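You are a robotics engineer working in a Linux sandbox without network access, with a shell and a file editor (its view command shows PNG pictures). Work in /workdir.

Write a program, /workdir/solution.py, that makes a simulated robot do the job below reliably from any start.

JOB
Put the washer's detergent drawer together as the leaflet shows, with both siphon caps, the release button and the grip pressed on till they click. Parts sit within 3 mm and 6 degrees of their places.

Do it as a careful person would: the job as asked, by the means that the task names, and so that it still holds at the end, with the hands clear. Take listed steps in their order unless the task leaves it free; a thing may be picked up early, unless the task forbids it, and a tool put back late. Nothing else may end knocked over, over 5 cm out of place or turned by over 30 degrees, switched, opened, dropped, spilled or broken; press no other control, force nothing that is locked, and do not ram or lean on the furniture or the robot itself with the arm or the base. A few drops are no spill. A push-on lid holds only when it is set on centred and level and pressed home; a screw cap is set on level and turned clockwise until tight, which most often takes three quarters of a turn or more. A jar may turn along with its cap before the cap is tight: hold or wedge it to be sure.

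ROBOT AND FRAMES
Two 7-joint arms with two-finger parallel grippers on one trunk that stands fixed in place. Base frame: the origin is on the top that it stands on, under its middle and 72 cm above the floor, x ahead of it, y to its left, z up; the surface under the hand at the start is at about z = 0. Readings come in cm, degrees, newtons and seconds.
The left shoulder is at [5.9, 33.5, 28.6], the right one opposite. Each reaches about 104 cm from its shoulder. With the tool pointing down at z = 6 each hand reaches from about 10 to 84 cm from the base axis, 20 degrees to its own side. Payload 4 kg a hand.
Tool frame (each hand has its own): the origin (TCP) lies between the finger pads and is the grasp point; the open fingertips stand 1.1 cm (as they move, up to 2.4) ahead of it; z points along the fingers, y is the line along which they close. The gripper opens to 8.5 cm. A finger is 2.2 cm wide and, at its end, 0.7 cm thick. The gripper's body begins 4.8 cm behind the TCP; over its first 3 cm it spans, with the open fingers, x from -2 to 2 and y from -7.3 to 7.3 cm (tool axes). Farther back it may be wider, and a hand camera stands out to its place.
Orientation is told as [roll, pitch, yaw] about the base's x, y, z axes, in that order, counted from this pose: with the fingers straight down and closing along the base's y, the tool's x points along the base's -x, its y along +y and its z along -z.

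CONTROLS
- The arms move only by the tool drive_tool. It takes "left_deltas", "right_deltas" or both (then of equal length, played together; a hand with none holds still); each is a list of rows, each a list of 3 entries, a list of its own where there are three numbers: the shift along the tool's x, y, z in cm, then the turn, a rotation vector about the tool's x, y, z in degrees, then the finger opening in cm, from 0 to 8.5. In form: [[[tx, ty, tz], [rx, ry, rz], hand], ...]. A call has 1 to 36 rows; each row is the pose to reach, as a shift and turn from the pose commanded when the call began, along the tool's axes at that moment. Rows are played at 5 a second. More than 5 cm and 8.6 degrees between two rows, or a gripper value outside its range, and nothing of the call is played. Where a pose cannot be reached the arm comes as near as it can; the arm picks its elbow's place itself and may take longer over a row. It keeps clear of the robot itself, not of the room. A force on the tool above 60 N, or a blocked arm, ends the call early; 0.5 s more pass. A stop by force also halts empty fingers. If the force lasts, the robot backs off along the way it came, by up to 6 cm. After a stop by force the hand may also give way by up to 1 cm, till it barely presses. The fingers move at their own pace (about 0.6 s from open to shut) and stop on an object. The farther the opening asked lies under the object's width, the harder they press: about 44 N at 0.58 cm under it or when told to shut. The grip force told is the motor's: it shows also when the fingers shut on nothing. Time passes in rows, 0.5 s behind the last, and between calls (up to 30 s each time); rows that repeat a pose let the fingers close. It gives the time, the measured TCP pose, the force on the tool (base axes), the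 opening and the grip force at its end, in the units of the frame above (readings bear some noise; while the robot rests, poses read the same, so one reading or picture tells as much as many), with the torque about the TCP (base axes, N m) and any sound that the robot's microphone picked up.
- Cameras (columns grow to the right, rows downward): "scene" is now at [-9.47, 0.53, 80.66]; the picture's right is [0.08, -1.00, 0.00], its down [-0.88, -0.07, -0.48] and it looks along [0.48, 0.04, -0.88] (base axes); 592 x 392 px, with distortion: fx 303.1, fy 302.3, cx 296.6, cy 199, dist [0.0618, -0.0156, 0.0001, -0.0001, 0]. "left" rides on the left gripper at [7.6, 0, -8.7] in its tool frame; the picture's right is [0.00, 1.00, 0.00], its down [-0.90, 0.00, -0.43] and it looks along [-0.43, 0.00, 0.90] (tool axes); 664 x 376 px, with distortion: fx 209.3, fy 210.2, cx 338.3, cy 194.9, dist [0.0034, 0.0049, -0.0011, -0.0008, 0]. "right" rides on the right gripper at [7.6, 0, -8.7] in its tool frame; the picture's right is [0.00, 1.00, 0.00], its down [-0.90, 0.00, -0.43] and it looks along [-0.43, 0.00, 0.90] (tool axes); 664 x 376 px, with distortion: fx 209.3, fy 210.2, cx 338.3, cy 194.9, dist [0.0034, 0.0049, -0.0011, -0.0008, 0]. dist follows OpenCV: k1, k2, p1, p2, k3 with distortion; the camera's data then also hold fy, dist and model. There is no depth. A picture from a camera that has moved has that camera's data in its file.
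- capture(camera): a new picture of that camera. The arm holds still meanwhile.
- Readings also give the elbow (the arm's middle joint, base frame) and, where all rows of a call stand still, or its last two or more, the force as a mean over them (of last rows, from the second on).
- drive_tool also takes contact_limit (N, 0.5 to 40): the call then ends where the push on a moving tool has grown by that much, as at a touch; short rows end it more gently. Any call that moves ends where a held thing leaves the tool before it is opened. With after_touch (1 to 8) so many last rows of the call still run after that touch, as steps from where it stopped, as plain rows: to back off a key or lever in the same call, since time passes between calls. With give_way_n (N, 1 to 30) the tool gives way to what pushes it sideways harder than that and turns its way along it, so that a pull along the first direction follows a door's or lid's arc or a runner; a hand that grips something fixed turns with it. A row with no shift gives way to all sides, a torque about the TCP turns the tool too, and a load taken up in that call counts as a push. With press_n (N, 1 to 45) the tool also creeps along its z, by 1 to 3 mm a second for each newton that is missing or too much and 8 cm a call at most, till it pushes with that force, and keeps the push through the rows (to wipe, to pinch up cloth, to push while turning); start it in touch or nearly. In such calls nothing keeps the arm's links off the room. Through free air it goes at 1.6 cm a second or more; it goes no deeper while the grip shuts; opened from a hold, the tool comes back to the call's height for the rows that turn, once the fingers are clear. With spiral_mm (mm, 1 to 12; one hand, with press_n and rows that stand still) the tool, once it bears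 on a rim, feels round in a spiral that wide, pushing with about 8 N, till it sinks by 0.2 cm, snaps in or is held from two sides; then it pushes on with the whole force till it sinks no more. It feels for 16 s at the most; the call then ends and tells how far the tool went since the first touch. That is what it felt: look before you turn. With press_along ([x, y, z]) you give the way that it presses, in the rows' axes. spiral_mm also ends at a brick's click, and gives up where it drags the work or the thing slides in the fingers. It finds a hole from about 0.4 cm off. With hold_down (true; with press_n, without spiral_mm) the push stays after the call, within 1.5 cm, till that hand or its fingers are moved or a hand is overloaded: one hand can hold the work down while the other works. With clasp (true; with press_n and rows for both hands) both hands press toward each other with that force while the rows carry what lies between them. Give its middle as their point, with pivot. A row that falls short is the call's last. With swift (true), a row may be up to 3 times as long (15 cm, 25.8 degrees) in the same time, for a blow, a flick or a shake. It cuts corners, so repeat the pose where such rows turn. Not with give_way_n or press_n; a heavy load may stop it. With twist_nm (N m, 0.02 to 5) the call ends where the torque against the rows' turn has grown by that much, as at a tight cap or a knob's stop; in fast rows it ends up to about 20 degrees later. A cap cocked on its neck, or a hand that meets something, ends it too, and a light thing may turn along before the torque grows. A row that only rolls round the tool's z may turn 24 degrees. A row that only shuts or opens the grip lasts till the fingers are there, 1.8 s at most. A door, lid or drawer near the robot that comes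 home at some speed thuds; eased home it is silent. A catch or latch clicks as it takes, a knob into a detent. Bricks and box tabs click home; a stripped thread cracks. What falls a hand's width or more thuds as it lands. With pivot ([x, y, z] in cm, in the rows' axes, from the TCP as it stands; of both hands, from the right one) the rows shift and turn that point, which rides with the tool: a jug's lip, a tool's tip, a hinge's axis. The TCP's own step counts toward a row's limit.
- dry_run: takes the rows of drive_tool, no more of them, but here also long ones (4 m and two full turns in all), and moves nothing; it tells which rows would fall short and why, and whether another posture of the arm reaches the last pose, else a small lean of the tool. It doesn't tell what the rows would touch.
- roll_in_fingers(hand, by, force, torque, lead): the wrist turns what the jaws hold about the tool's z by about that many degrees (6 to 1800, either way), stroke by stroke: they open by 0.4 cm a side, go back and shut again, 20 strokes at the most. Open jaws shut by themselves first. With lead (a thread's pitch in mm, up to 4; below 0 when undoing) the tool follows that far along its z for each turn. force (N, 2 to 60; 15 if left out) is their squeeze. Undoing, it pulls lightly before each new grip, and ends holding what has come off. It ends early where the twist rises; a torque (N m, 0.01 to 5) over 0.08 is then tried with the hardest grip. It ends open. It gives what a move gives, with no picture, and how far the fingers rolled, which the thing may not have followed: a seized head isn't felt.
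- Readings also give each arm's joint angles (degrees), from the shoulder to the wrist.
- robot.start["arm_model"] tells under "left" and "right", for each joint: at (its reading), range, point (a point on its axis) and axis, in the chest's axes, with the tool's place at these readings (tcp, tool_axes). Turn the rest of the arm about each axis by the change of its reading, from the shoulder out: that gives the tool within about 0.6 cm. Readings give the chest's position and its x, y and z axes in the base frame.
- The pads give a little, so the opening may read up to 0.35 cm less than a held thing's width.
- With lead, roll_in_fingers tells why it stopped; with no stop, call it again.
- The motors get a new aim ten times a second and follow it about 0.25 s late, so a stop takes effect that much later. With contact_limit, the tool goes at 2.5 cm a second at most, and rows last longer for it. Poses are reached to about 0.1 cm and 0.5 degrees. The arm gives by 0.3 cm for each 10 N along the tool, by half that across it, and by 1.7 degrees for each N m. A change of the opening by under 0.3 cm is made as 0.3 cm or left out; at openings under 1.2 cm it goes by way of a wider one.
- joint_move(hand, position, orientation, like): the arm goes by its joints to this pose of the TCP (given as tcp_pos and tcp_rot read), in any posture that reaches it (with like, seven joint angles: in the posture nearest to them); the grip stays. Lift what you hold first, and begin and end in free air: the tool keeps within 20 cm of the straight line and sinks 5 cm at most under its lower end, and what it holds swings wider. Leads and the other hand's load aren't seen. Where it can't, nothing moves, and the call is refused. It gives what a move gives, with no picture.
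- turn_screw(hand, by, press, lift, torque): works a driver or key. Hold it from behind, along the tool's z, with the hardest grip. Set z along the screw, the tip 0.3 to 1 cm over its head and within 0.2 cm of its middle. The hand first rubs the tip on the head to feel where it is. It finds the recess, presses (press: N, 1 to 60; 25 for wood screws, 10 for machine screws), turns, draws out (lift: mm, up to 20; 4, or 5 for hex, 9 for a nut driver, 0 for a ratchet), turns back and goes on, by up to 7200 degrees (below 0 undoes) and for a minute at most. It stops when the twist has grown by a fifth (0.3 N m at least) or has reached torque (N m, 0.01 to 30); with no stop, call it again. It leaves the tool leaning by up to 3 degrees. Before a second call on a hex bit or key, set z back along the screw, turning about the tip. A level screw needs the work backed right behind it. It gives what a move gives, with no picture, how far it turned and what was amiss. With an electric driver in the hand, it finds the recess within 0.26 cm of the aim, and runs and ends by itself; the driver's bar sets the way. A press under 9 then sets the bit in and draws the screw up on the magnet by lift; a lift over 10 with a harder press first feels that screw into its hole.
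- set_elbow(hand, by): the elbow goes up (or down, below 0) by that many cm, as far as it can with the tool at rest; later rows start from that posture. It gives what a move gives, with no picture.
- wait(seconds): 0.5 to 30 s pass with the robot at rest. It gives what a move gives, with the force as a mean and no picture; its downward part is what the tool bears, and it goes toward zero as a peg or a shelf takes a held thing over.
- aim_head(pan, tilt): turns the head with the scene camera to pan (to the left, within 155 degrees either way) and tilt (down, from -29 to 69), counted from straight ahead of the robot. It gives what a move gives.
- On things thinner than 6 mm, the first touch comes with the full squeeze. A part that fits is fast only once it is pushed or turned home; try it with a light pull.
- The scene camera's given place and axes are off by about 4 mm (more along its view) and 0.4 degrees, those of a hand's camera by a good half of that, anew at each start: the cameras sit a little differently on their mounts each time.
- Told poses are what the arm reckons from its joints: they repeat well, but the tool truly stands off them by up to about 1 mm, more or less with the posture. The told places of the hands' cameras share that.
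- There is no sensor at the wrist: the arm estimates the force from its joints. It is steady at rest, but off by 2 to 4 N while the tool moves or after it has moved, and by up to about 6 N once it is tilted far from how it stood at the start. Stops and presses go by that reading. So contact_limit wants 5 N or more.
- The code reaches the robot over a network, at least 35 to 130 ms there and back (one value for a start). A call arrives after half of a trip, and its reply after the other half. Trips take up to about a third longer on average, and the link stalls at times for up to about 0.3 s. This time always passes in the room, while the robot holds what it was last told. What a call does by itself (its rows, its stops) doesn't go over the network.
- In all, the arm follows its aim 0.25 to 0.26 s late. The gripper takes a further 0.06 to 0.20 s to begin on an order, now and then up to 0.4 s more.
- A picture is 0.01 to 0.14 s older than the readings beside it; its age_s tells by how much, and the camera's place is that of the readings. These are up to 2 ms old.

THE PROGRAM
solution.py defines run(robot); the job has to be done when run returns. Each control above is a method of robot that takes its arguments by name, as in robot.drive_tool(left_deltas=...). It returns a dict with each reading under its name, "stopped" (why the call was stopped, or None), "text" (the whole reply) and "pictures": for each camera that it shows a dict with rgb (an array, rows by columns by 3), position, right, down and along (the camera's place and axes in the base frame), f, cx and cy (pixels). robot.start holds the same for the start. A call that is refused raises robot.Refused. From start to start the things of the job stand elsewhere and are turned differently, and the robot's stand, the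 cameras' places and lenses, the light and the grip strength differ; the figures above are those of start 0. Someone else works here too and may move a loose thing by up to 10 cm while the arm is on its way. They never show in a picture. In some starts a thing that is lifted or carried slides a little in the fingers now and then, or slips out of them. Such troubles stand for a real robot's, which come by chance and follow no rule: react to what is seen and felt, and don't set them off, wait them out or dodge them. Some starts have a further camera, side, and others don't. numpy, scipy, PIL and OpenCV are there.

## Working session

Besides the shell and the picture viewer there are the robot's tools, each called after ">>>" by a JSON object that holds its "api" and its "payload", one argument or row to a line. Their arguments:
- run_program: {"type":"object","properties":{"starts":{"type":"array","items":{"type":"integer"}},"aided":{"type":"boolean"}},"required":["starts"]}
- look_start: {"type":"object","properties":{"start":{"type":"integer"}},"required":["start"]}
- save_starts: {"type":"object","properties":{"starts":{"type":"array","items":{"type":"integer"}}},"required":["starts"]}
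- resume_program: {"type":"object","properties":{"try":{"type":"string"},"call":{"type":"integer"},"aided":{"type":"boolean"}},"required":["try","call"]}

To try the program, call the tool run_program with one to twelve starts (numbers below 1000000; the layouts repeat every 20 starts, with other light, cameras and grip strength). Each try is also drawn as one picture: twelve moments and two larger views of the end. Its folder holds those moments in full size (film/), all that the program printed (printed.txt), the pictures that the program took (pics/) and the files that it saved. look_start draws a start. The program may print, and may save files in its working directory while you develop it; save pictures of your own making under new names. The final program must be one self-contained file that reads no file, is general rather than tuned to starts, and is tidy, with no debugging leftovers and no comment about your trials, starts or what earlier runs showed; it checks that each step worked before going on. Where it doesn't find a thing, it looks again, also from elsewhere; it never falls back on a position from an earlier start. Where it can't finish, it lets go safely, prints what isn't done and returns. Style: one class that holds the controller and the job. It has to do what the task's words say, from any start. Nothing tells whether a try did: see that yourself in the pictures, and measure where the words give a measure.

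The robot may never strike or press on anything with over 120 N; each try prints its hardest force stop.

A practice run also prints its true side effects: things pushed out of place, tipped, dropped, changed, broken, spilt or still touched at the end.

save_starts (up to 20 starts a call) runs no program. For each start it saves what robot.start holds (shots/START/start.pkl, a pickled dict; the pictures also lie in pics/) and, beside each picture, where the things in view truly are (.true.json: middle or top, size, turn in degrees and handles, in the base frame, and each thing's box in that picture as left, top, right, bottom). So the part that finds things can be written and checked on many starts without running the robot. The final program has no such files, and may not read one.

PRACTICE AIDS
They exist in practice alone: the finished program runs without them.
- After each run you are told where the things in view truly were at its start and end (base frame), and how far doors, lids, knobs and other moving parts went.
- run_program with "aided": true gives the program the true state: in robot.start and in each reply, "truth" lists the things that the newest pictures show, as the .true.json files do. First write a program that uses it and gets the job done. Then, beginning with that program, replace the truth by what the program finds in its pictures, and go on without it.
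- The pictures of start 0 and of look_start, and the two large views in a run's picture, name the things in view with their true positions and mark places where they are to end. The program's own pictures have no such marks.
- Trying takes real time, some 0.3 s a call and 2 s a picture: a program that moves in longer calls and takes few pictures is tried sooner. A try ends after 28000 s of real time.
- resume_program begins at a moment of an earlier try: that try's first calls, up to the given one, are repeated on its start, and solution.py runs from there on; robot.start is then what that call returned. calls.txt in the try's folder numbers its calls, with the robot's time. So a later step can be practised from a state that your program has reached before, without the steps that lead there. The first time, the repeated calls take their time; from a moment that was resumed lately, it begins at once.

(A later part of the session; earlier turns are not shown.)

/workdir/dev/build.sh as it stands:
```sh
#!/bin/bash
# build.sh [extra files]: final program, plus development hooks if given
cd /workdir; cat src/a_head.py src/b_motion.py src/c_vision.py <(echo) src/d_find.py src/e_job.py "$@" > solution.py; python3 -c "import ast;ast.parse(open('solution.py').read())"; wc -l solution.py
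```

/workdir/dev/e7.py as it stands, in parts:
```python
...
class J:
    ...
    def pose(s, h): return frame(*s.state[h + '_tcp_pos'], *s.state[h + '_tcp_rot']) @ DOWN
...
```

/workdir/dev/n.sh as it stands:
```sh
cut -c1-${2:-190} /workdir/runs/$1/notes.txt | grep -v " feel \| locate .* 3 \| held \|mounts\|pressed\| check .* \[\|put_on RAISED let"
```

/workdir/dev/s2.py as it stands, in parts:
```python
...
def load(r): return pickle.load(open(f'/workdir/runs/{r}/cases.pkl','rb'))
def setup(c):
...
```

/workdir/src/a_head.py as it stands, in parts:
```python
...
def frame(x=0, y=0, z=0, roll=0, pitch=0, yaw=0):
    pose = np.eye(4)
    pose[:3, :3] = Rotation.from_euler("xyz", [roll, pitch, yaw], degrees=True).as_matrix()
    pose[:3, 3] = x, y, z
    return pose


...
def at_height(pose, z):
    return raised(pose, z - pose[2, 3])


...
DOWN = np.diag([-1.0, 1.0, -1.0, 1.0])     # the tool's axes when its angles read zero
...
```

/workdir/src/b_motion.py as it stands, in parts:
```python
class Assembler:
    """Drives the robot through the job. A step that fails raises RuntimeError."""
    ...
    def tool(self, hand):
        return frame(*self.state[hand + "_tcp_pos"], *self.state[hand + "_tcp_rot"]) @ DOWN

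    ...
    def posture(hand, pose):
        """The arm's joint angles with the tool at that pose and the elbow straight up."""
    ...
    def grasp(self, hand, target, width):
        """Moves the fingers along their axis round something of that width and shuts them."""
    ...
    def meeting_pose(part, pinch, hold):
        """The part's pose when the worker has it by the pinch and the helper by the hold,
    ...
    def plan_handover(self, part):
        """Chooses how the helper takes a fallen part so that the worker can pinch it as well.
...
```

```bash
cd /workdir && for s in 103 104 106 107; do echo "--- $s"; bash dev/n.sh 029_start$s 200 | grep -v "== done\|locate\|put_on RAISED" ; done
```

```text
--- 103
269.1 #171 search yellow siphon cap 0.85 238.18 middle [38.39  8.75  2.3 ] up [-0.33  0.94  0.12] x [0.56 0.09 0.82] spot [36.5 -5.5]
269.1 #171 handover cost 1.11 width 2.12 hold [-0.13 -1.86  0.54] [ 0.07  0.99 -0.12] [ 1.   -0.07  0.  ] pinch [ 0.  0. -1.] [-0. -1.  0.]
357.5 #192 recovered yellow siphon cap
434.0 #254 search liquid gate 0.74 299.29 middle [28.2  -1.23  1.09] up [-0.13  0.99  0.03] x [ 0.99  0.13 -0.03] spot [38.  -6.5]
434.0 #254 handover cost 1.39 width 6.41 hold [-0.04 -1.35  3.24] [ 0.03  1.   -0.03] [1. 0. 0.] pinch [ 0.  0. -1.] [-0. -1.  0.]
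522.7 #275 recovered liquid gate
661.0 #390 search front 0.68 724.58 middle [27.4  37.24  3.75] up [0.25 0.97 0.01] x [ 0.97 -0.25  0.06] spot [36.5 -5.5]
661.0 #390 handover cost 105.4 width 6.42 hold [ 8.04 -1.23  3.32] [-0.06  1.   -0.01] [ 0.  0. -1.] pinch [-0.26  0.   -0.97] [-0. -1. -0.]
704.0 #396 recover RAISED the fingers missed it
737.9 #428 search front 0.46 450.72 middle [27.4  37.23  3.74] up [0.25 0.97 0.01] x [ 0.97 -0.25  0.06] spot [36.5 -5.5]
737.9 #428 handover cost 105.55 width 6.41 hold [ 8.18 -1.42  3.32] [-0.06  1.   -0.01] [ 0.  0. -1.] pinch [-0.26  0.   -0.97] [-0. -1. -0.]
786.8 #434 recover RAISED the fingers missed it
822.0 #466 search front 0.63 663.61 middle [27.39 37.24  3.74] up [0.25 0.97 0.01] x [ 0.97 -0.25  0.06] spot [36.5 -5.5]
822.0 #466 handover cost 105.55 width 6.41 hold [ 8.18 -1.45  3.32] [-0.06  1.   -0.01] [ 0.  0. -1.] pinch [-0.26  0.   -0.97] [-0. -1. -0.]
867.9 #474 recover RAISED it slipped out of the left hand
901.3 #505 search front 0.65 761.55 middle [29.09 35.84  3.53] up [0.27 0.96 0.01] x [ 0.96 -0.27  0.  ] spot [36.5 -5.5]
901.3 #505 handover cost 105.23 width 6.42 hold [ 7.96 -0.75  3.32] [-0.    1.   -0.01] [ 0.  0. -1.] pinch [-0.26  0.   -0.97] [-0. -1. -0.]
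963.0 #518 recover RAISED it had to be laid on a free place first
--- 104
156.0 #89 search bleach insert 0.78 879.62 middle [38.82 12.94  3.93] up [ 0. -0.  1.] x [ 1.  0. -0.] spot [36.5 -5.5]
436.6 #273 search outlet grid 0.52 120.57 middle [25.39  1.46  4.09] up [0.02 0.37 0.93] x [-1.    0.01  0.01] spot [36.5 -5.5]
436.6 #273 handover cost 42.29 width 6.43 hold [-0.01 -1.13  1.67] [ 0.01  0.67 -0.75] [1. 0. 0.] pinch [-0.26  0.   -0.97] [-0. -1. -0.]
494.8 #286 recover RAISED it had to be laid on a free place first
529.5 #317 search outlet grid 0.77 358.86 middle [36.55 -4.36  1.28] up [0.01 1.   0.02] x [-1.    0.01  0.  ] spot [26.  -5.5]
529.5 #317 handover cost 1.15 width 6.4 hold [-0.   -1.26  3.23] [ 0.    1.   -0.02] [1. 0. 0.] pinch [ 0.  0. -1.] [-0. -1.  0.]
618.5 #338 recovered outlet grid
762.5 #455 search grip 0.45 210.6 middle [31.69 34.85  2.42] up [ 0.42 -0.42 -0.8 ] x [0.71 0.7  0.  ] spot [36.5 -5.5]
762.5 #455 handover cost 4.96 width 2.2 hold [-5.24 -0.01 -1.06] [0.34 0.   0.94] [-0.  1.  0.] pinch [-0.26  0.   -0.97] [-0. -1. -0.]
838.4 #488 search grip 0.73 399.81 middle [31.68 34.84  2.41] up [ 0.43 -0.42 -0.8 ] x [0.71 0.7  0.01] spot [36.5 -5.5]
838.4 #488 handover cost 4.81 width 2.2 hold [-5.59 -0.02 -1.76] [0.33 0.   0.94] [-0.  1.  0.] pinch [-0.26  0.   -0.97] [-0. -1. -0.]
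913.5 #521 search grip 0.47 252.27 middle [31.68 34.84  2.41] up [ 0.43 -0.42 -0.8 ] x [-0.71 -0.7  -0.01] spot [36.  -5.5]
913.5 #521 handover cost 4.51 width 2.2 hold [-5.58 -0.02 -1.11] [0.34 0.   0.94] [-0.  1. -0.] pinch [-0.26  0.   -0.97] [-0. -1. -0.]
992.2 #554 search grip 0.73 400.97 middle [31.69 34.83  2.41] up [ 0.43 -0.43 -0.8 ] x [0.71 0.7  0.  ] spot [36.5 -5.5]
992.2 #554 handover cost 4.4 width 2.2 hold [-5.42 -0.02 -1.32] [0.34 0.   0.94] [-0.  1. -0.] pinch [-0.26  0.   -0.97] [-0. -1. -0.]
--- 106
237.1 #143 search blue siphon cap 0.77 189.1 middle [36.26 23.7   2.13] up [0.13 0.98 0.13] x [ 0.95 -0.09 -0.28] spot [36.5 -5.5]
237.1 #143 handover cost 4.35 width 4.66 hold [ 2.35 -0.73  2.33] [-0.89  0.45 -0.  ] [ 0. -0. -1.] pinch [ 0.  0. -1.] [-0. -1.  0.]
320.7 #164 recovered blue siphon cap
445.1 #255 search liquid gate 0.81 241.8 middle [25.99 -0.14  3.25] up [0.03 0.72 0.69] x [-1.    0.03  0.01] spot [36.5 -5.5]
445.1 #255 handover cost 5.57 width 6.42 hold [-0.01 -1.08  2.61] [ 0.01  0.92 -0.4 ] [ 1. -0. -0.] pinch [-0.26  0.   -0.97] [-0. -1. -0.]
562.4 #300 search liquid gate 0.7 363.85 middle [38.02 -5.47  0.91] up [ 1. -0.  0.] x [ 0.    1.   -0.02] spot [29. -3.]
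562.4 #300 handover cost 2.22 width 6.41 hold [ 0.02 -1.46  2.85] [-0.01  0.94  0.34] [1. 0. 0.] pinch [ 0.  0. -1.] [-0. -1.  0.]
662.6 #347 search liquid gate 0.72 312.34 middle [28.75 -3.82  0.98] up [ 1.   -0.02  0.05] x [-0.02 -1.    0.03] spot [38.5 -2.5]
662.6 #347 handover cost 3.37 width 4.42 hold [ 3.46 -2.17  2.32] [-0.37  0.94 -0.05] [0. 0. 1.] pinch [ 0.  0. -1.] [-0. -1.  0.]
717.7 #355 recover RAISED it slipped out of the right hand
863.7 #459 search front 0.17 130.81 middle [26.59 29.21  4.64] up [-0.  0.  1.] x [1.   0.01 0.  ] spot [38.  -2.5]
--- 107
189.6 #116 search prewash insert 0.83 817.55 middle [36.01 -5.49  4.02] up [-0. -0.  1.] x [1.   0.01 0.  ] spot [25.5 -5. ]
418.9 #269 search outlet grid 0.7 294.33 middle [ 28.08 -12.43   2.12] up [-0.37  0.9  -0.24] x [ 0.93  0.36 -0.1 ] spot [37. -5.]
418.9 #269 handover cost 0.84 width 6.4 hold [ 0.   -0.71  2.74] [-0.    0.97  0.24] [ 1. -0. -0.] pinch [ 0.  0. -1.] [-0. -1.  0.]
510.6 #290 recovered outlet grid
652.2 #406 search grip 0.53 257.43 middle [52.84  2.54  5.25] up [-0.03  1.    0.01] x [-0.5  -0.   -0.87] spot [37.  -5.5]
652.2 #406 handover cost 1.08 width 1.6 hold [ 4.88 -0.86  0.83] [-0.87  0.5  -0.01] [ 0.  0. -1.] pinch [-0.26  0.   -0.97] [-0. -1. -0.]
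697.2 #412 recover RAISED the fingers met something on their way
734.1 #444 search grip 0.6 107.95 middle [28.95 28.8   1.85] up [-0.   -0.99  0.16] x [-1.  0. -0.] spot [37.  -5.5]
734.1 #444 handover cost 9.45 width 1.5 hold [-4.51 -2.42  0.85] [-0.34  0.94  0.  ] [-0. -0.  1.] pinch [-0.26  0.   -0.97] [-0. -1. -0.]
785.6 #451 recover RAISED the fingers met something on their way
824.0 #483 search grip 0.47 100.96 middle [28.93 28.43  2.03] up [ 0.01  0.8  -0.6 ] x [-1.    0.   -0.02] spot [37.  -5.5]
824.0 #483 handover cost 11.35 width 2.2 hold [-6.29  0.09 -1.69] [ 0.37 -0.01  0.93] [-0. -1. -0.] pinch [-0.26  0.   -0.97] [-0. -1. -0.]
869.0 #488 recover RAISED the fingers met something on their way
902.5 #520 search grip 0.54 179.4 middle [ 37.26 -31.71   4.27] up [ 0.97  0.   -0.26] x [-0.  1. -0.] spot [37.  -5.5]
902.5 #520 handover cost 2.04 width 1.5 hold [-4.84 -1.54  0.85] [-0.  1.  0.] [0. 0. 1.] pinch [-0.26  0.   -0.97] [-0. -1. -0.]
955.6 #527 recover RAISED the fingers missed it
```

```bash
cd /workdir && cat dev/calls.py; python3 dev/calls.py 029_start104 454 460 j; echo; python3 dev/calls.py 029_start106 254 272 j; grep -n "efus" runs/029_start104/calls.txt | head; sed -n 455,460p runs/029_start104/calls.txt | cut -c1-400
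```

```text
import pickle,sys
L=pickle.load(open(f'/workdir/runs/{sys.argv[1]}/log.pkl','rb')); a,b=map(int,sys.argv[2:4])
for i,(n,kw,o) in enumerate(L):
    if a<=i<=b and n not in('capture','start'):
        k=list(kw)[0]; h='left' if k[0]=='l' or kw.get('hand')=='left' else 'right'; rows=kw[k] if n=='drive_tool' else [[0,0,'']]
        print(i,o['time_s'],n[:5],h[0],len(rows),rows[-1][2],o[h+'_tcp_pos'],o[h+'_tcp_rot'],o[h+'_width'],(o.get('stopped') or '')[-40:],o.get('heard') or '',*((o[h+'_joint angles'],o[h+'_elbow']) if 'j' in sys.argv else ()))
        if 't' in sys.argv: print('    ',o['text'][:400])
454 762.5 drive l 4 8.5 [33.01, 25.99, 16.98] [0.0, 0.4, 100.1] 8.49   [-131.0, -11.1, -134.5, 126.5, -11.6, 46.1, 83.9] [10.39, 25.5, 69.78]
456 799.3 joint l 1  [27.99, 47.96, 35.0] [-0.2, 0.0, -180.0] 8.49   [-34.7, -6.2, -0.2, 104.4, 0.1, 81.7, 34.4] [1.91, 30.8, 70.41]
457 802.3 drive r 8 8.5 [22.07, 0.75, 27.01] [0.3, -0.1, 89.8] 8.49   [30.5, 15.8, -42.6, 99.8, 11.1, 68.8, -166.3] [15.91, -27.99, 69.21]
458 803.5 drive l 3 8.5 [28.0, 47.94, 35.0] [-0.2, 0.0, 180.0] 8.49   [-34.7, -6.2, -0.3, 104.4, 0.1, 81.7, 34.4] [1.91, 30.79, 70.38]
459 804.3 drive l 1 8.5 [28.0, 47.94, 35.0] [-0.2, 0.0, 180.0] 8.49   [-34.7, -6.2, -0.3, 104.4, 0.1, 81.7, 34.4] [1.91, 30.79, 70.38]
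460 805.1 joint l 1  [28.0, 47.94, 35.0] [-0.2, 0.0, 180.0] 8.49   [-34.7, -6.2, -0.3, 104.4, 0.1, 81.7, 34.4] [1.91, 30.79, 70.38]

254 445.1 drive l 4 8.5 [32.93, 25.95, 16.94] [0.0, 0.2, 100.0] 8.51   [-131.9, -10.9, -136.0, 126.6, -10.8, 45.9, 82.8] [10.41, 25.7, 69.78]
256 482.1 joint l 1  [28.0, 48.04, 35.0] [0.2, 0.2, -180.0] 8.51   [-36.5, -6.1, -1.4, 104.3, -0.4, 81.8, 35.2] [2.12, 30.8, 70.41]
257 490.8 joint r 1  [25.9, -3.36, 19.0] [0.1, 20.2, -92.2] 8.51   [40.1, 7.0, -4.3, 128.3, -25.2, 32.4, 63.5] [10.2, -30.08, 70.41]
258 492.0 drive r 3 8.5 [25.83, -3.42, 8.99] [0.0, 20.0, -91.6] 8.51   [30.8, 23.7, -16.7, 136.3, -48.6, 9.2, 90.5] [20.71, -24.91, 67.21]
259 493.2 drive r 2 7.922688063298352 [25.84, -3.42, 9.09] [-0.1, 20.0, -91.6] 7.91   [30.9, 23.5, -16.4, 136.3, -48.3, 9.5, 90.2] [20.51, -24.9, 67.2]
260 494.1 drive r 1 7.922688063298352 [25.85, -3.32, 8.72] [-0.1, 20.0, -91.7] 7.91   [30.2, 24.5, -17.6, 136.2, -48.9, 8.4, 90.7] [21.21, -24.81, 67.01]
261 497.1 drive r 12 7.922688063298352 [25.95, -1.42, 3.54] [-0.1, 20.0, -92.2] 7.91   [23.3, 38.7, -31.8, 135.7, -48.7, -8.2, 90.5] [30.21, -23.31, 61.6]
262 498.9 drive r 4 0.0 [25.94, -1.46, 3.56] [-0.1, 20.0, -92.2] 6.39   [23.3, 38.7, -31.8, 135.7, -48.6, -8.1, 90.5] [30.21, -23.31, 61.6]
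263 500.2 drive r 3 0.0 [25.86, -1.38, 5.66] [-0.2, 20.0, -92.2] 6.39   [27.4, 32.7, -25.8, 135.1, -50.4, -1.0, 90.7] [26.31, -23.19, 64.09]
264 501.6 drive r 3 0.0 [25.86, -1.4, 19.02] [-0.2, 19.8, -92.2] 6.39   [48.7, 8.6, 2.0, 125.9, -25.0, 32.9, 60.6] [10.6, -28.6, 70.18]
265 504.4 joint r 1  [35.28, 4.78, 26.02] [10.6, 32.3, -70.8] 6.39   [32.5, 13.6, -3.0, 110.8, -41.0, 42.4, 98.7] [14.61, -28.11, 69.5]
266 506.9 drive l 5 8.5 [31.26, 29.86, 34.69] [-0.2, 0.1, -179.9] 8.51   [-22.5, -8.0, -24.6, 105.6, -3.2, 81.6, -1.5] [0.11, 31.19, 70.21]
267 509.0 drive l 3 8.5 [31.25, 29.78, 34.68] [-0.2, 0.1, -179.9] 8.51   [-22.4, -8.0, -24.7, 105.6, -3.2, 81.6, -1.7] [0.11, 31.19, 70.21]
268 509.8 drive l 1 8.5 [31.25, 29.79, 34.68] [-0.2, 0.1, -179.9] 8.51   [-22.4, -8.0, -24.7, 105.6, -3.2, 81.6, -1.7] [0.11, 31.19, 70.21]
269 512.5 joint l 1  [27.99, 48.03, 35.01] [-0.1, 0.1, -179.9] 8.51   [-34.9, -6.2, -0.3, 104.4, 0.0, 81.7, 34.5] [1.88, 30.81, 70.4]
270 520.4 joint r 1  [36.54, -5.52, 18.96] [0.0, -0.2, -179.8] 6.39   [42.4, 21.2, 0.9, 103.4, -0.6, 55.4, -41.0] [17.6, -23.1, 67.8]
271 528.0 drive r 35 0.0 [36.55, -5.44, 3.09] [0.0, 0.3, 179.8] 6.39 row's line, as far along as the tool got  [42.7, 38.2, 0.9, 113.3, -0.7, 28.4, -41.5] [25.5, -15.78, 61.71]
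272 529.4 drive r 3 7.09 [36.56, -5.44, 3.09] [0.1, 0.3, 179.8] 7.08   [42.7, 38.2, 0.9, 113.2, -0.7, 28.4, -41.5] [25.52, -15.8, 61.59]
455 762.5 s capture
456 799.3 s joint_move
457 802.3 s drive_tool
458 803.5 s drive_tool
459 804.3 s drive_tool
460 805.1 s joint_move
```

```bash
cd /workdir && cat dev/s6.py; python3 dev/calls.py 029_start103 391 397 t | cut -c1-330; python3 dev/calls.py 029_start106 300 316 | cut -c1-200
```

```text
"""pictures of the search cases of a run: s6.py RUN [indices]"""
exec(open('/workdir/dev/s2.py').read())
C=load(sys.argv[1]); ims=[]
for k in (map(int,sys.argv[2:]) if sys.argv[2:] else range(len(C))):
    s,p,v=setup(C[k]); p.pose=C[k]['found']
    if p.pose is not None: ims+=show(s,p,v,n=4,z=3,w=320,h=240)
tile(ims,4)
391 697.7 joint l 1  [23.59, 37.65, 19.01] [-0.2, 0.1, 165.4] 8.48  
     time_s: 697.7
left_tcp_pos: [23.59, 37.65, 19.01]
left_tcp_rot: [-0.2, 0.1, 165.4]
left_force: [-2.5, 0.0, 0.7]
left_moment: [0.02, -0.22, 0.01]
left_width: 8.48
left_grip_force: 0.1
left_joint angles: [-15.9, -8.1, -0.8, 138.3, 0.0, 49.6, 29.8]
left_elbow: [0.1, 31.9, 70.2]
right_tcp_pos: [24.0, -32.01, 34.99]
right_tcp_rot: [0.2, -0.1, 90.1]
right_force: [-1.0, 0.1, 2.4]
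right_moment: [0.12, 0.0
392 699.2 drive l 3 8.5 [23.57, 37.66, 13.36] [-0.1, -0.1, 165.3] 8.48  
     time_s: 699.2
left_tcp_pos: [23.57, 37.66, 13.36]
left_tcp_rot: [-0.1, -0.1, 165.3]
left_force: [-2.6, -0.5, 1.8]
left_moment: [0.16, -0.37, -0.05]
left_width: 8.48
left_grip_force: 0.1
left_joint angles: [-15.7, 1.5, -0.7, 145.4, 0.3, 33.2, 29.4]
left_elbow: [6.9, 33.8, 70.58]
left hand out of reach, approached as far as the arm can: row 2 (row 2: joint 4 at its end (1 is at the shoulder); short 
393 700.4 drive l 2 8.014553394905597 [23.57, 37.66, 13.35] [-0.1, -0.1, 165.3] 8.09  
     time_s: 700.4
left_tcp_pos: [23.57, 37.66, 13.35]
left_tcp_rot: [-0.1, -0.1, 165.3]
left_force: [-2.1, -0.4, 1.7]
left_mean force: [-2.37, -0.49, 1.72]
left_moment: [0.15, -0.31, -0.04]
left_width: 8.09
left_grip_force: 0.1
left_joint angles: [-15.7, 1.5, -0.7, 145.4, 0.3, 33.2, 29.4]
left_elbow: [6.9, 33.8, 70.58]
right_tcp_pos: [24.0, -32.01, 34.99]
right_tcp_rot: [0.2, -0.1, 90.1]
right_force: 
394 701.1 drive l 1 8.014553394905597 [23.57, 37.66, 13.35] [-0.1, -0.1, 165.3] 8.09  
     time_s: 701.1
left_tcp_pos: [23.57, 37.66, 13.35]
left_tcp_rot: [-0.1, -0.1, 165.3]
left_force: [-2.4, -0.6, 1.7]
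left_moment: [0.16, -0.36, -0.05]
left_width: 8.09
left_grip_force: 0.0
left_joint angles: [-15.7, 1.5, -0.7, 145.4, 0.3, 33.2, 29.4]
left_elbow: [6.9, 33.8, 70.58]
left hand out of reach, approached as far as the arm can: row 1 (row 1: joint 4 at its end (1 is at the shoulder); short 
395 701.9 drive l 19 8.014553394905597 [23.57, 37.66, 13.35] [-0.1, -0.1, 165.3] 8.09  
     time_s: 701.9
left_tcp_pos: [23.57, 37.66, 13.35]
left_tcp_rot: [-0.1, -0.1, 165.3]
left_force: [-2.4, -0.4, 1.7]
left_moment: [0.13, -0.35, -0.05]
left_width: 8.09
left_grip_force: 0.0
left_joint angles: [-15.7, 1.5, -0.7, 145.4, 0.3, 33.2, 29.4]
left_elbow: [6.9, 33.8, 70.58]
left hand out of reach, approached as far as the arm can: row 1 (row 1: joint 4 at its end (1 is at the shoulder); short 
396 704.0 drive l 4 0.0 [23.57, 37.66, 13.35] [-0.1, -0.1, 165.3] 0.0  
     time_s: 704.0
left_tcp_pos: [23.57, 37.66, 13.35]
left_tcp_rot: [-0.1, -0.1, 165.3]
left_force: [-2.5, -0.4, 1.7]
left_mean force: [-2.37, -0.48, 1.7]
left_moment: [0.13, -0.36, -0.05]
left_width: 0.0
left_grip_force: 28.2
left_joint angles: [-15.7, 1.5, -0.7, 145.5, 0.3, 33.1, 29.4]
left_elbow: [6.9, 33.8, 70.58]
right_tcp_pos: [24.0, -32.01, 34.99]
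right_tcp_rot: [0.2, -0.1, 90.1]
right_force: [
397 705.3 drive l 3 0.7 [23.57, 37.66, 13.35] [-0.1, -0.1, 165.3] 0.81  
     time_s: 705.3
left_tcp_pos: [23.57, 37.66, 13.35]
left_tcp_rot: [-0.1, -0.1, 165.3]
left_force: [-2.4, -0.5, 1.8]
left_mean force: [-2.41, -0.48, 1.7]
left_moment: [0.15, -0.34, -0.05]
left_width: 0.81
left_grip_force: 0.0
left_joint angles: [-15.7, 1.5, -0.7, 145.5, 0.3, 33.1, 29.4]
left_elbow: [6.9, 33.8, 70.58]
right_tcp_pos: [24.0, -32.01, 34.99]
right_tcp_rot: [0.2, -0.1, 90.1]
right_force: [
301 600.0 joint l 1  [27.97, 47.99, 35.02] [-0.2, 0.2, 179.9] 8.51  
302 603.2 joint r 1  [36.16, -5.41, 19.0] [0.2, 20.1, 179.8] 7.08  
303 604.4 drive r 3 7.09 [36.13, -5.5, 6.24] [-0.2, 20.0, 179.9] 7.08  
304 605.6 drive r 2 7.90554947569616 [36.14, -5.49, 6.23] [-0.3, 20.1, 179.9] 7.89  
305 606.5 drive r 1 7.90554947569616 [36.29, -5.51, 5.81] [-0.2, 20.0, 180.0] 7.89  
306 608.7 drive r 8 7.90554947569616 [37.51, -5.39, 2.52] [-0.2, 20.1, 179.9] 7.91  
307 610.5 drive r 4 0.0 [37.5, -5.25, 2.98] [0.0, 20.1, 179.8] 6.39  
308 611.5 drive r 2 0.0 [37.62, -5.67, 3.75] [-0.1, 20.1, 179.7] 6.39  
309 613.0 drive r 4 0.0 [37.66, -5.72, 19.04] [-0.1, 19.6, 179.8] 6.39  
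310 614.1 drive r 2 0.0 [36.38, -0.39, 22.95] [0.0, 19.6, 179.8] 6.39  
311 615.5 drive l 3 8.5 [27.97, 48.0, 35.02] [-0.2, 0.2, 179.9] 8.51  
312 616.3 drive l 1 8.5 [27.97, 47.99, 35.02] [-0.2, 0.2, 179.9] 8.51  
313 617.1 joint l 1  [27.97, 47.99, 35.02] [-0.2, 0.2, 179.9] 8.51  
314 619.1 joint r 1  [29.01, -3.02, 18.96] [0.1, 0.1, -180.0] 6.39  
315 626.4 drive r 35 0.0 [29.01, -2.88, 3.68] [0.0, -0.1, -179.8] 0.0 e commanded pose is now the measured one 
316 627.7 drive l 3 8.5 [27.98, 47.99, 35.02] [-0.2, 0.2, 179.8] 8.51  
```

```bash
cd /workdir && cat dev/h3.py; cat dev/s2.py | head -40; python3 - <<'E'
import pickle,glob
s=pickle.load(open(glob.glob('/workdir/shots/*/start.pkl')[0],'rb'))
for h in ('left','right'):
    m=s['arm_model'][h]
    print(h,[j['range'] for j in (m['joints'] if 'joints' in m else m)])
E
grep -h "handover cost\|recover" runs/02[4-9]*/notes.txt | python3 -c "
import sys,re,numpy as np
last=None
for l in sys.stdin:
    if 'handover' in l:
        v=[np.array(x.split(),float) for x in re.findall(r'\[(.*?)\]',l)]
        if last: print(last,'-> ?')
        last='%6s w%5s cos %5.2f'%(l.split()[4],l.split()[6],v[1]@v[3])
    elif last: print(last,'->',' '.join(l.split()[2:])[:50]); last=None
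" | sort -k5 -n | awk '{print}' | head -80
```

```text
exec(open('/workdir/dev/s2.py').read())
import time
for r in sys.argv[1:]:
  for k,c in enumerate(load(r)):
    s,p,v=setup(c); p.pose=c['found']
    if p.pose is None or tilt(p.pose)<25 or s.body.pose is None: continue
    t=time.process_time(); ob=s.obstacles(p)
    try:
        o=s.holds('left',p)[0]; cost,h,w=s.plan_handover(p); T=p.pose@h
        print(r[:3],k,'%-8s'%p.name[:8],'up',p.pose[:3,2].round(1),'cost %.1f/%.1f w %.2f/%.2f'%(cost,o[0],w,o[2]),'approach',T[:3,2].round(1),o[1][:3,2].round(1),'tip %.2f'%(T@frame(z=fingertip(w)))[2,3],'hits',covered(ob,T,w),covered(ob,o[1],o[2]),'%.1fs'%(time.process_time()-t),flush=True)
    except RuntimeError as e: print(p.name,e)
"""search cases offline: load(RUN) -> cases; setup(case) -> s, part, views"""
import sys,os,pickle,time
os.environ['OPENBLAS_NUM_THREADS']='1'
src=lambda n:open('/workdir/src/'+n).read()
exec(src('a_head.py')+src('b_motion.py')+src('c_vision.py')+'\n'+src('d_find.py')+src('e_job.py'))
rp=open('/workdir/dev/replay.py').read(); exec(rp[rp.index('def draw'):rp.index("if __name__")])
np.set_printoptions(precision=2,suppress=True,linewidth=220); cv2.setNumThreads(1)
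def load(r): return pickle.load(open(f'/workdir/runs/{r}/cases.pkl','rb'))
def setup(c):
    class R: start={'left_tcp_pos':[33,34,30],'left_tcp_rot':[0,0,180],'right_tcp_pos':[24,-32,35],'right_tcp_rot':[0,0,90]}
    s=Assembler(R()); s.mount=c['mount']
    for p in [s.body]+s.parts: p.pose,p.seated=c['known'][p.name]
    if 'run' in c and s.parts[0].pose is None and c['name']!=s.parts[0].name: s.parts[0].pose=frame(30.4,-3.9,.9,yaw=14)
    part=[p for p in s.parts if p.name==c['name']][0]; part.pose=None
    views=[]
    for v in c['views']:
        im=np.float32(cv2.imdecode(v['lens']['png'],1))
        views.append(SimpleNamespace(**v,image=im,glare=0,crease=.2,masked=np.zeros(im.shape[:2],'u1'),edges=s.edge_field(im),colours=s.colour_names(im)))
    s.tour=lambda poses:views
    return s,part,views
def show(s,part,views,at=None,n=6,w=420,h=330,cols=3,z=3):
    at=placed(part.pose,part.shape.middle) if at is None else np.array(at,float)
    vs=sorted([v for v in views if s.project(v,at[None])[1][0]],key=lambda v:norm(v.pose[:3,3]-at))[:n]
    return [draw(s,v,[part],z,(at,w,h)) for v in vs]
   4.4 w  2.2 cos -1.00 -> ?
  4.51 w  2.2 cos -1.00 -> ?
  4.81 w  2.2 cos -1.00 -> ?
  4.96 w  2.2 cos -1.00 -> ?
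 11.35 w  2.2 cos -1.00 -> recover RAISED the fingers met something on their 
  1.71 w  0.4 cos -0.37 -> recover RAISED the fingers missed it
  2.22 w 6.41 cos -0.34 -> ?
  0.84 w  6.4 cos -0.24 -> recovered outlet grid
  2.59 w 2.71 cos -0.18 -> recover RAISED the fingers met something on their 
  2.38 w  6.5 cos -0.09 -> ?
  2.38 w  6.5 cos -0.09 -> ?
  2.41 w  6.5 cos -0.09 -> ?
  2.54 w 6.51 cos -0.09 -> ?
110.62 w  6.4 cos -0.09 -> recover RAISED it had to be laid on a free place f
  1.89 w 1.57 cos -0.03 -> recovered grip
  1.15 w 4.42 cos -0.02 -> recover RAISED the fingers missed it
 18.39 w 1.64 cos -0.02 -> recover RAISED it had to be laid on a free place f
  1.33 w 6.41 cos -0.01 -> recovered outlet grid
  3.35 w 5.61 cos -0.01 -> recovered front
   2.1 w  6.4 cos  0.00 -> recovered front
   4.2 w  6.4 cos  0.00 -> recovered front
  0.79 w 4.66 cos  0.00 -> recovered yellow siphon cap
  0.93 w 4.66 cos  0.00 -> recovered blue siphon cap
  1.39 w 1.72 cos  0.00 -> recovered release button
  2.04 w  1.5 cos  0.00 -> recover RAISED the fingers missed it
  2.06 w  1.5 cos  0.00 -> recover RAISED the fingers missed it
  2.08 w  5.6 cos  0.00 -> recovered front
  2.11 w 6.51 cos  0.00 -> recover RAISED the fingers missed it
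  2.21 w  6.4 cos  0.00 -> recovered front
  3.79 w 4.66 cos  0.00 -> recovered blue siphon cap
  4.35 w 4.66 cos  0.00 -> recovered blue siphon cap
   1.5 w 1.53 cos  0.01 -> recovered grip
  1.14 w  6.4 cos  0.01 -> recovered liquid gate
  1.25 w 6.41 cos  0.01 -> recovered outlet grid
  1.45 w 6.41 cos  0.01 -> recovered outlet grid
  2.07 w 6.52 cos  0.01 -> ?
  2.21 w 6.41 cos  0.01 -> recovered front
105.23 w 6.42 cos  0.01 -> recover RAISED it had to be laid on a free place f
  1.15 w  6.4 cos  0.02 -> recovered outlet grid
  5.53 w  2.7 cos  0.02 -> ?
  1.39 w 6.41 cos  0.03 -> recovered liquid gate
 105.4 w 6.42 cos  0.03 -> recover RAISED the fingers missed it
105.55 w 6.41 cos  0.03 -> recover RAISED it slipped out of the left hand
105.55 w 6.41 cos  0.03 -> recover RAISED the fingers missed it
  1.36 w 6.41 cos  0.04 -> recovered liquid gate
  1.47 w 6.41 cos  0.04 -> recovered liquid gate
  3.37 w 4.42 cos  0.05 -> recover RAISED it slipped out of the right hand
  9.45 w  1.5 cos  0.09 -> recover RAISED the fingers met something on their 
  1.24 w 2.12 cos  0.10 -> recovered blue siphon cap
  1.05 w 2.12 cos  0.11 -> recovered yellow siphon cap
  1.11 w 2.12 cos  0.12 -> recovered yellow siphon cap
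   1.5 w 2.12 cos  0.13 -> recovered yellow siphon cap
  0.96 w  6.4 cos  0.14 -> recovered outlet grid
  1.08 w  1.6 cos  0.24 -> recover RAISED the fingers met something on their 
  1.91 w 6.44 cos  0.25 -> recovered prewash insert
  2.14 w 6.44 cos  0.28 -> recover RAISED the fingers missed it
  3.62 w 6.41 cos  0.34 -> recovered outlet grid
  5.57 w 6.42 cos  0.39 -> ?
  6.57 w 6.42 cos  0.40 -> ?
 27.95 w 6.47 cos  0.62 -> recover RAISED it had to be laid on a free place f
 42.29 w 6.43 cos  0.72 -> recover RAISED it had to be laid on a free place f
  5.31 w  1.2 cos  0.82 -> ?
  9.28 w  2.2 cos  0.82 -> recover RAISED it had to be laid on a free place fTraceback (most recent call last):
  File "<stdin>", line 5, in <module>
TypeError: string indices must be integers, not 'str'
```

```bash
cd /workdir && python3 - <<'E'
import pickle,glob,sys
s=pickle.load(open(glob.glob('/workdir/shots/*/start.pkl')[0],'rb'))
m=s['arm_model']['right']
print({k:(v['range'] if isinstance(v,dict) and 'range' in v else type(v)) for k,v in m.items()})
for k,v in m.items():
    if isinstance(v,list) and isinstance(v[0],dict): print([j['range'] for j in v])
exec(open('/workdir/dev/s2.py').read())
C=load('029_start106')
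for k in (1,2,3):
    s,p,v=setup(C[k]); p.pose=C[k]['found']
    for rep in range(2):
        cost,h,w=s.plan_handover(p); M=s.meeting_pose(p,p.grasp,h)
        print(k,round(cost,2),round(w,2),h[:3,2],p.grasp[:3,2],'pick',s.posture('right',at_height(p.pose@h,19)).round(),'meet',s.posture('right',M@h).round(),s.posture('left',M@p.grasp).round())
E
```

```text
{'at': <class 'list'>, 'range': <class 'list'>, 'point': <class 'list'>, 'axis': <class 'list'>, 'slides': <class 'list'>, 'tcp': <class 'list'>, 'tool_axes': <class 'list'>}
1 5.6 6.42 [ 0.01  0.92 -0.4 ] [-0.26  0.   -0.97] pick [ 48.   9.  -0. 125. -24.  32.  59.] meet [ 36.  13.  -0. 110. -41.  44.  97.] [ 17.   5.   0. 118. -41.  55.  -0.]
1 5.45 6.42 [ 0.01  0.92 -0.4 ] [-0.26  0.   -0.97] pick [ 48.   9.  -0. 125. -24.  32.  60.] meet [ 36.  13.  -0. 110. -41.  43.  98.] [ 17.   5.   0. 118. -41.  55.  -0.]
2 2.14 6.41 [-0.01  0.94  0.34] [ 0.  0. -1.] pick [ 53.  16.  -0. 116.  26.  39. -72.] meet [ 23.  16.  -0. 125. -82.  49. 131.] [  0.  13.   0. 128. -66.  63.  47.]
2 1.8 6.41 [-0.01  0.94  0.34] [ 0.  0. -1.] pick [ 53.  16.  -0. 116.  26.  39. -72.] meet [ 23.  16.  -0. 125. -83.  49. 131.] [  0.  13.   0. 128. -66.  63.  47.]
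3 6.27 4.42 [ 0.03 -1.   -0.05] [-0.26  0.   -0.97] pick [ 50.  13.  -0. 116.  -0.  51.  39.] meet [  25.   16.   -0.  115.  -62.   46. -176.] [   8.    8.    0.  123.  -55.   57. -151.]
3 3.42 4.42 [-0.37  0.94 -0.05] [ 0.  0. -1.] pick [ 35.   6.  -0. 130. -28.  36.  75.] meet [  25.   14.   -0.  115.  -61.   47. -164.] [  8.   7.   0. 123. -54.  57.  48.]
```

```bash
cd /workdir && python3 - <<'E'
import pickle,glob,sys
s=pickle.load(open(glob.glob('/workdir/shots/*/start.pkl')[0],'rb'))
print(s['arm_model']['right']['range'])
E
python3 dev/calls.py 029_start106 307 311 j | cut -c1-200;  python3 dev/calls.py 029_start106 348 356 j| cut -c1-200; python3 dev/calls.py 029_start107 274 280 j| cut -c1-200
```

```text
[[-175.0, 175.0], [-126.0, 126.0], [-175.0, 175.0], [2.0, 145.0], [-175.0, 175.0], [-117.0, 117.0], [-175.0, 175.0]]
307 610.5 drive r 4 0.0 [37.5, -5.25, 2.98] [0.0, 20.1, 179.8] 6.39   [66.3, 38.0, 18.4, 126.1, 43.1, 6.8, -95.3] [17.01, -9.3, 61.59]
308 611.5 drive r 2 0.0 [37.62, -5.67, 3.75] [-0.1, 20.1, 179.7] 6.39   [65.2, 36.5, 17.6, 126.4, 42.9, 7.9, -94.4] [17.09, -10.4, 62.3]
309 613.0 drive r 4 0.0 [37.66, -5.72, 19.04] [-0.1, 19.6, 179.8] 6.39   [49.4, 15.5, -3.0, 116.4, 26.3, 38.8, -71.7] [13.7, -24.91, 69.11]
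310 614.1 drive r 2 0.0 [36.38, -0.39, 22.95] [0.0, 19.6, 179.8] 6.39   [54.2, 16.4, -5.2, 106.1, 24.2, 49.7, -73.8] [13.39, -23.71, 68.99]
311 615.5 drive l 3 8.5 [27.97, 48.0, 35.02] [-0.2, 0.2, 179.9] 8.51   [-34.8, -6.4, -0.2, 104.5, 0.1, 81.6, 34.7] [1.81, 30.79, 70.4]
348 699.6 joint l 1  [28.01, 48.0, 35.01] [0.1, 0.1, 179.9] 8.51   [-34.4, -6.2, 0.2, 104.3, -0.1, 81.8, 34.8] [1.99, 30.91, 70.4]
349 709.0 joint r 1  [27.54, -8.4, 19.0] [-0.2, 19.8, -91.0] 0.81   [27.5, 5.1, -6.0, 130.4, -27.3, 36.4, 76.6] [9.49, -31.78, 70.5]
350 710.4 drive r 3 0.7 [27.6, -8.33, 6.14] [0.0, 20.3, -91.0] 0.81   [8.0, 32.0, -33.0, 140.4, -57.6, -0.6, 111.6] [27.88, -30.6, 64.4]
351 711.8 drive r 2 5.91556532212935 [27.61, -8.25, 6.15] [0.0, 20.3, -91.0] 5.96   [8.0, 32.0, -33.0, 140.3, -57.4, -0.6, 111.4] [27.88, -30.6, 64.4]
352 712.6 drive r 1 5.91556532212935 [27.63, -8.16, 5.75] [0.0, 20.3, -91.0] 5.96   [7.2, 33.5, -34.6, 140.3, -57.2, -2.4, 111.3] [28.81, -30.81, 63.91]
353 714.5 drive r 6 5.91556532212935 [27.62, -7.07, 3.07] [0.1, 19.9, -90.9] 5.96   [6.2, 42.2, -40.4, 139.9, -54.3, -12.4, 108.1] [33.89, -30.62, 60.01]
354 716.7 drive r 4 0.0 [27.6, -7.2, 3.4] [-0.2, 20.1, -90.7] 4.23   [6.3, 41.0, -39.4, 139.7, -54.5, -10.3, 108.9] [33.21, -30.69, 60.61]
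355 717.7 drive r 2 0.0 [27.61, -7.12, 4.56] [0.4, 20.0, -91.1] 0.16 e commanded pose is now the measured one  [7.8, 37.4, -37.7, 139.9, -56.2, -7.7, 108.7] [31.1, -30.2, 62.2]
356 718.9 drive l 3 8.5 [28.01, 47.99, 35.01] [0.1, 0.1, 179.9] 8.51   [-34.4, -6.2, 0.2, 104.3, -0.1, 81.8, 34.8] [1.91, 30.87, 70.4]
274 467.8 drive r 1 7.900000000000002 [28.69, -12.61, 6.9] [-6.0, 0.0, -69.0] 7.92   [37.6, 27.8, -2.8, 125.8, -1.2, 32.1, 72.0] [21.92, -21.5, 65.79]
275 470.0 drive r 8 7.900000000000002 [28.26, -12.77, 2.94] [-6.0, 0.0, -68.9] 7.92   [37.8, 33.8, -2.9, 128.0, -0.9, 23.9, 71.5] [24.8, -19.1, 63.59]
276 471.7 drive r 4 0.0 [28.31, -12.72, 3.04] [-5.8, 0.0, -68.7] 6.41   [37.9, 33.6, -2.9, 128.1, -0.7, 23.8, 71.6] [24.71, -19.09, 63.6]
277 472.7 drive r 2 0.0 [28.27, -12.76, 4.98] [-5.8, 0.0, -68.7] 6.41   [38.7, 30.4, -1.8, 127.6, -2.2, 27.6, 73.0] [22.92, -20.1, 64.89]
278 474.0 drive r 4 0.0 [28.24, -12.77, 18.98] [-5.8, 0.0, -68.7] 6.41   [37.3, 12.1, -3.2, 117.4, -1.5, 56.0, 71.7] [13.29, -28.1, 69.69]
279 478.6 joint r 1  [34.98, 5.15, 26.2] [-0.2, 52.0, -90.5] 6.41   [23.1, 15.9, -2.6, 123.4, -78.1, 45.8, 125.3] [16.8, -28.99, 69.11]
280 482.8 joint l 1  [35.01, 13.93, 32.23] [51.8, 0.1, 179.8] 8.53   [-11.5, 6.2, -1.2, 121.1, -53.1, 74.8, 36.0] [10.28, 34.41, 70.42]
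```

```bash
cd /workdir && cat > tmp/t_swing.py <<'E'
def run(robot):
    s = Assembler(robot); s.opening['right'] = 0
    hand = 'right'
    def go(name, target, like=True):
        angles = Rotation.from_matrix((target @ DOWN)[:3, :3]).as_euler("xyz", degrees=True)
        goal = dict(hand=hand, position=target[:3, 3].tolist(), orientation=angles.tolist())
        if like: goal['like'] = s.posture(hand, target).tolist()
        try:
            s.state = robot.joint_move(**goal); print(name, 'ok', s.state[hand + '_joint angles'], s.state['time_s']); return True
        except robot.Refused as e: print(name, 'refused', e, s.posture(hand, target).round())
    home = s.tool(hand); print(s.state[hand + '_joint angles'])
    meet = frame(35.1, 4.9, 26.9, 0, 55, -90) @ DOWN
    if go('direct', meet): go('home', home)
    if go('nolike', meet, False): go('home', home)
    up = at_height(home, 30)
    if go('up', up):
        go('meet', meet); go('home', home)
    for z in (19, 26):
        via = frame(35.1, 0, z, 0, 0, -90) @ DOWN
        if go('via %d' % z, via):
            go('meet', meet); go('via', via); go('home', home)
    via = frame(35.1, 0, 23, 0, 0, 180) @ DOWN
    if go('via same yaw', via):
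        go('meet', meet)
E
dev/build.sh tmp/t_swing.py
```

```text
1222 solution.py
```

>>> {"api": "resume_program", "payload": {
  "try": "029_start106",
  "call": 309
}}

```text
start 106: the program ran to its end; ended at 710 s after 16 calls; force stops 0; side effects: none; picture: runs/030_start106/film.png
truly, at the start (base frame, cm): softener insert middle [40.7, 30.5, 3.7], turned -90.0 degrees; bleach insert middle [40.7, 13.0, 3.7], turned -90.0 degrees; prewash insert middle [40.7, -16.5, 4.0], turned -90.0 degrees; liquid gate middle [30.5, -14.0, 4.2], turned -90.0 degrees; outlet grid middle [30.5, -20.0, 4.2], turned -90.0 degrees; dispenser front middle [26.3, 33.0, 4.7], turned -90.0 degrees; blue siphon cap middle [41.0, 21.5, 3.3], turned -90.0 degrees; yellow siphon cap middle [41.0, 4.8, 3.3], turned -90.0 degrees; release button middle [21.5, -17.0, 2.5], turned -90.0 degrees; dispenser grip middle [36.5, 40.0, 1.8], turned -90.0 degrees; detergent drawer leaflet middle [57.4, 11.0, 13.3], turned -90.0 degrees; dispenser body middle [27.0, 14.0, 3.4], turned -90.0 degrees; blue work board middle [31.5, 10.0, 1.1], turned -90.0 degrees; blue sun tee middle [52.7, -38.1, 3.5], its own corners (two of the hem, then the upper outer ends) [[43.5, -35.9, 0.5], [61.7, -34.0, 0.6], [57.6, -37.5, 0.5], [48.8, -39.3, 0.5]], the middle of its top edge [59.1, -41.1, 1.5], 19% lying open; laundry tray middle [52.5, -37.0, 2.5], turned -180.0 degrees; folded orange tee middle [53.5, 56.6, 4.0], turned -89.0 degrees
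truly, at the end (base frame, cm): softener insert middle [30.4, 19.9, 4.1], turned -90.0 degrees; bleach insert middle [30.5, 11.9, 4.1], turned -90.0 degrees; prewash insert middle [23.7, 21.5, 4.4], turned -90.0 degrees; liquid gate middle [32.9, 6.2, 6.1], turned -65.0 degrees; outlet grid middle [30.5, -20.0, 4.2], turned -90.0 degrees; dispenser front middle [26.3, 33.0, 4.7], turned -90.0 degrees; blue siphon cap middle [30.4, 19.9, 5.7], turned -27.0 degrees; yellow siphon cap middle [30.5, 11.9, 5.7], turned -89.0 degrees; release button middle [21.5, -17.0, 2.5], turned -90.0 degrees; dispenser grip middle [36.5, 40.0, 1.8], turned -90.0 degrees; blue work board middle [31.5, 10.0, 1.1], turned -90.0 degrees; dispenser body middle [27.0, 14.0, 3.4], turned -90.0 degrees; detergent drawer leaflet middle [57.4, 11.0, 13.3], turned -90.0 degrees; folded orange tee middle [53.5, 56.6, 4.0], turned -89.0 degrees; folded yellow tee middle [54.5, 57.0, 1.9], turned -91.0 degrees; teal work board middle [54.0, 57.0, 0.5], turned -90.0 degrees
[48.2, 15.6, -4.6, 116.2, 27.1, 39.1, -72.5]
direct refused it found no way there; nothing moved [ 23.  16.  -0. 124. -82.  50. 130.]
nolike ok [-17.1, 36.8, -71.9, 133.9, -29.1, -7.5, 74.3] 620.3
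home ok [50.2, 15.6, -2.1, 116.1, 25.9, 39.0, -71.4] 628.4
up ok [48.1, 7.2, -4.3, 103.7, 18.9, 58.2, -61.0] 630.2
meet ok [21.9, 16.2, -1.8, 124.3, -80.8, 48.9, 129.5] 640.6
home ok [51.9, 15.4, -0.1, 116.3, 25.1, 38.7, -70.7] 651.5
via 19 ok [47.2, 24.7, -1.8, 97.9, 1.1, 57.5, 40.5] 657.9
meet ok [20.5, 16.2, -3.3, 124.5, -81.1, 48.4, 130.0] 663.1
via ok [47.6, 24.6, -1.0, 98.0, 0.3, 57.5, 41.2] 668.4
home ok [52.3, 15.4, 0.5, 116.4, 24.8, 38.2, -70.1] 674.9
via 26 ok [46.8, 20.3, -2.5, 90.3, 1.1, 69.3, 40.4] 681.3
meet ok [20.5, 16.3, -3.2, 124.2, -80.7, 48.8, 129.4] 686.5
via ok [48.1, 20.1, -0.4, 90.6, 0.1, 69.1, 41.6] 691.8
home ok [52.4, 15.4, 0.8, 116.3, 24.4, 38.4, -69.8] 698.2
via same yaw ok [47.2, 22.1, -2.0, 93.7, 1.2, 64.4, -49.7] 700.4
meet ok [21.6, 16.2, -2.0, 124.3, -80.8, 48.8, 129.3] 710.1
```

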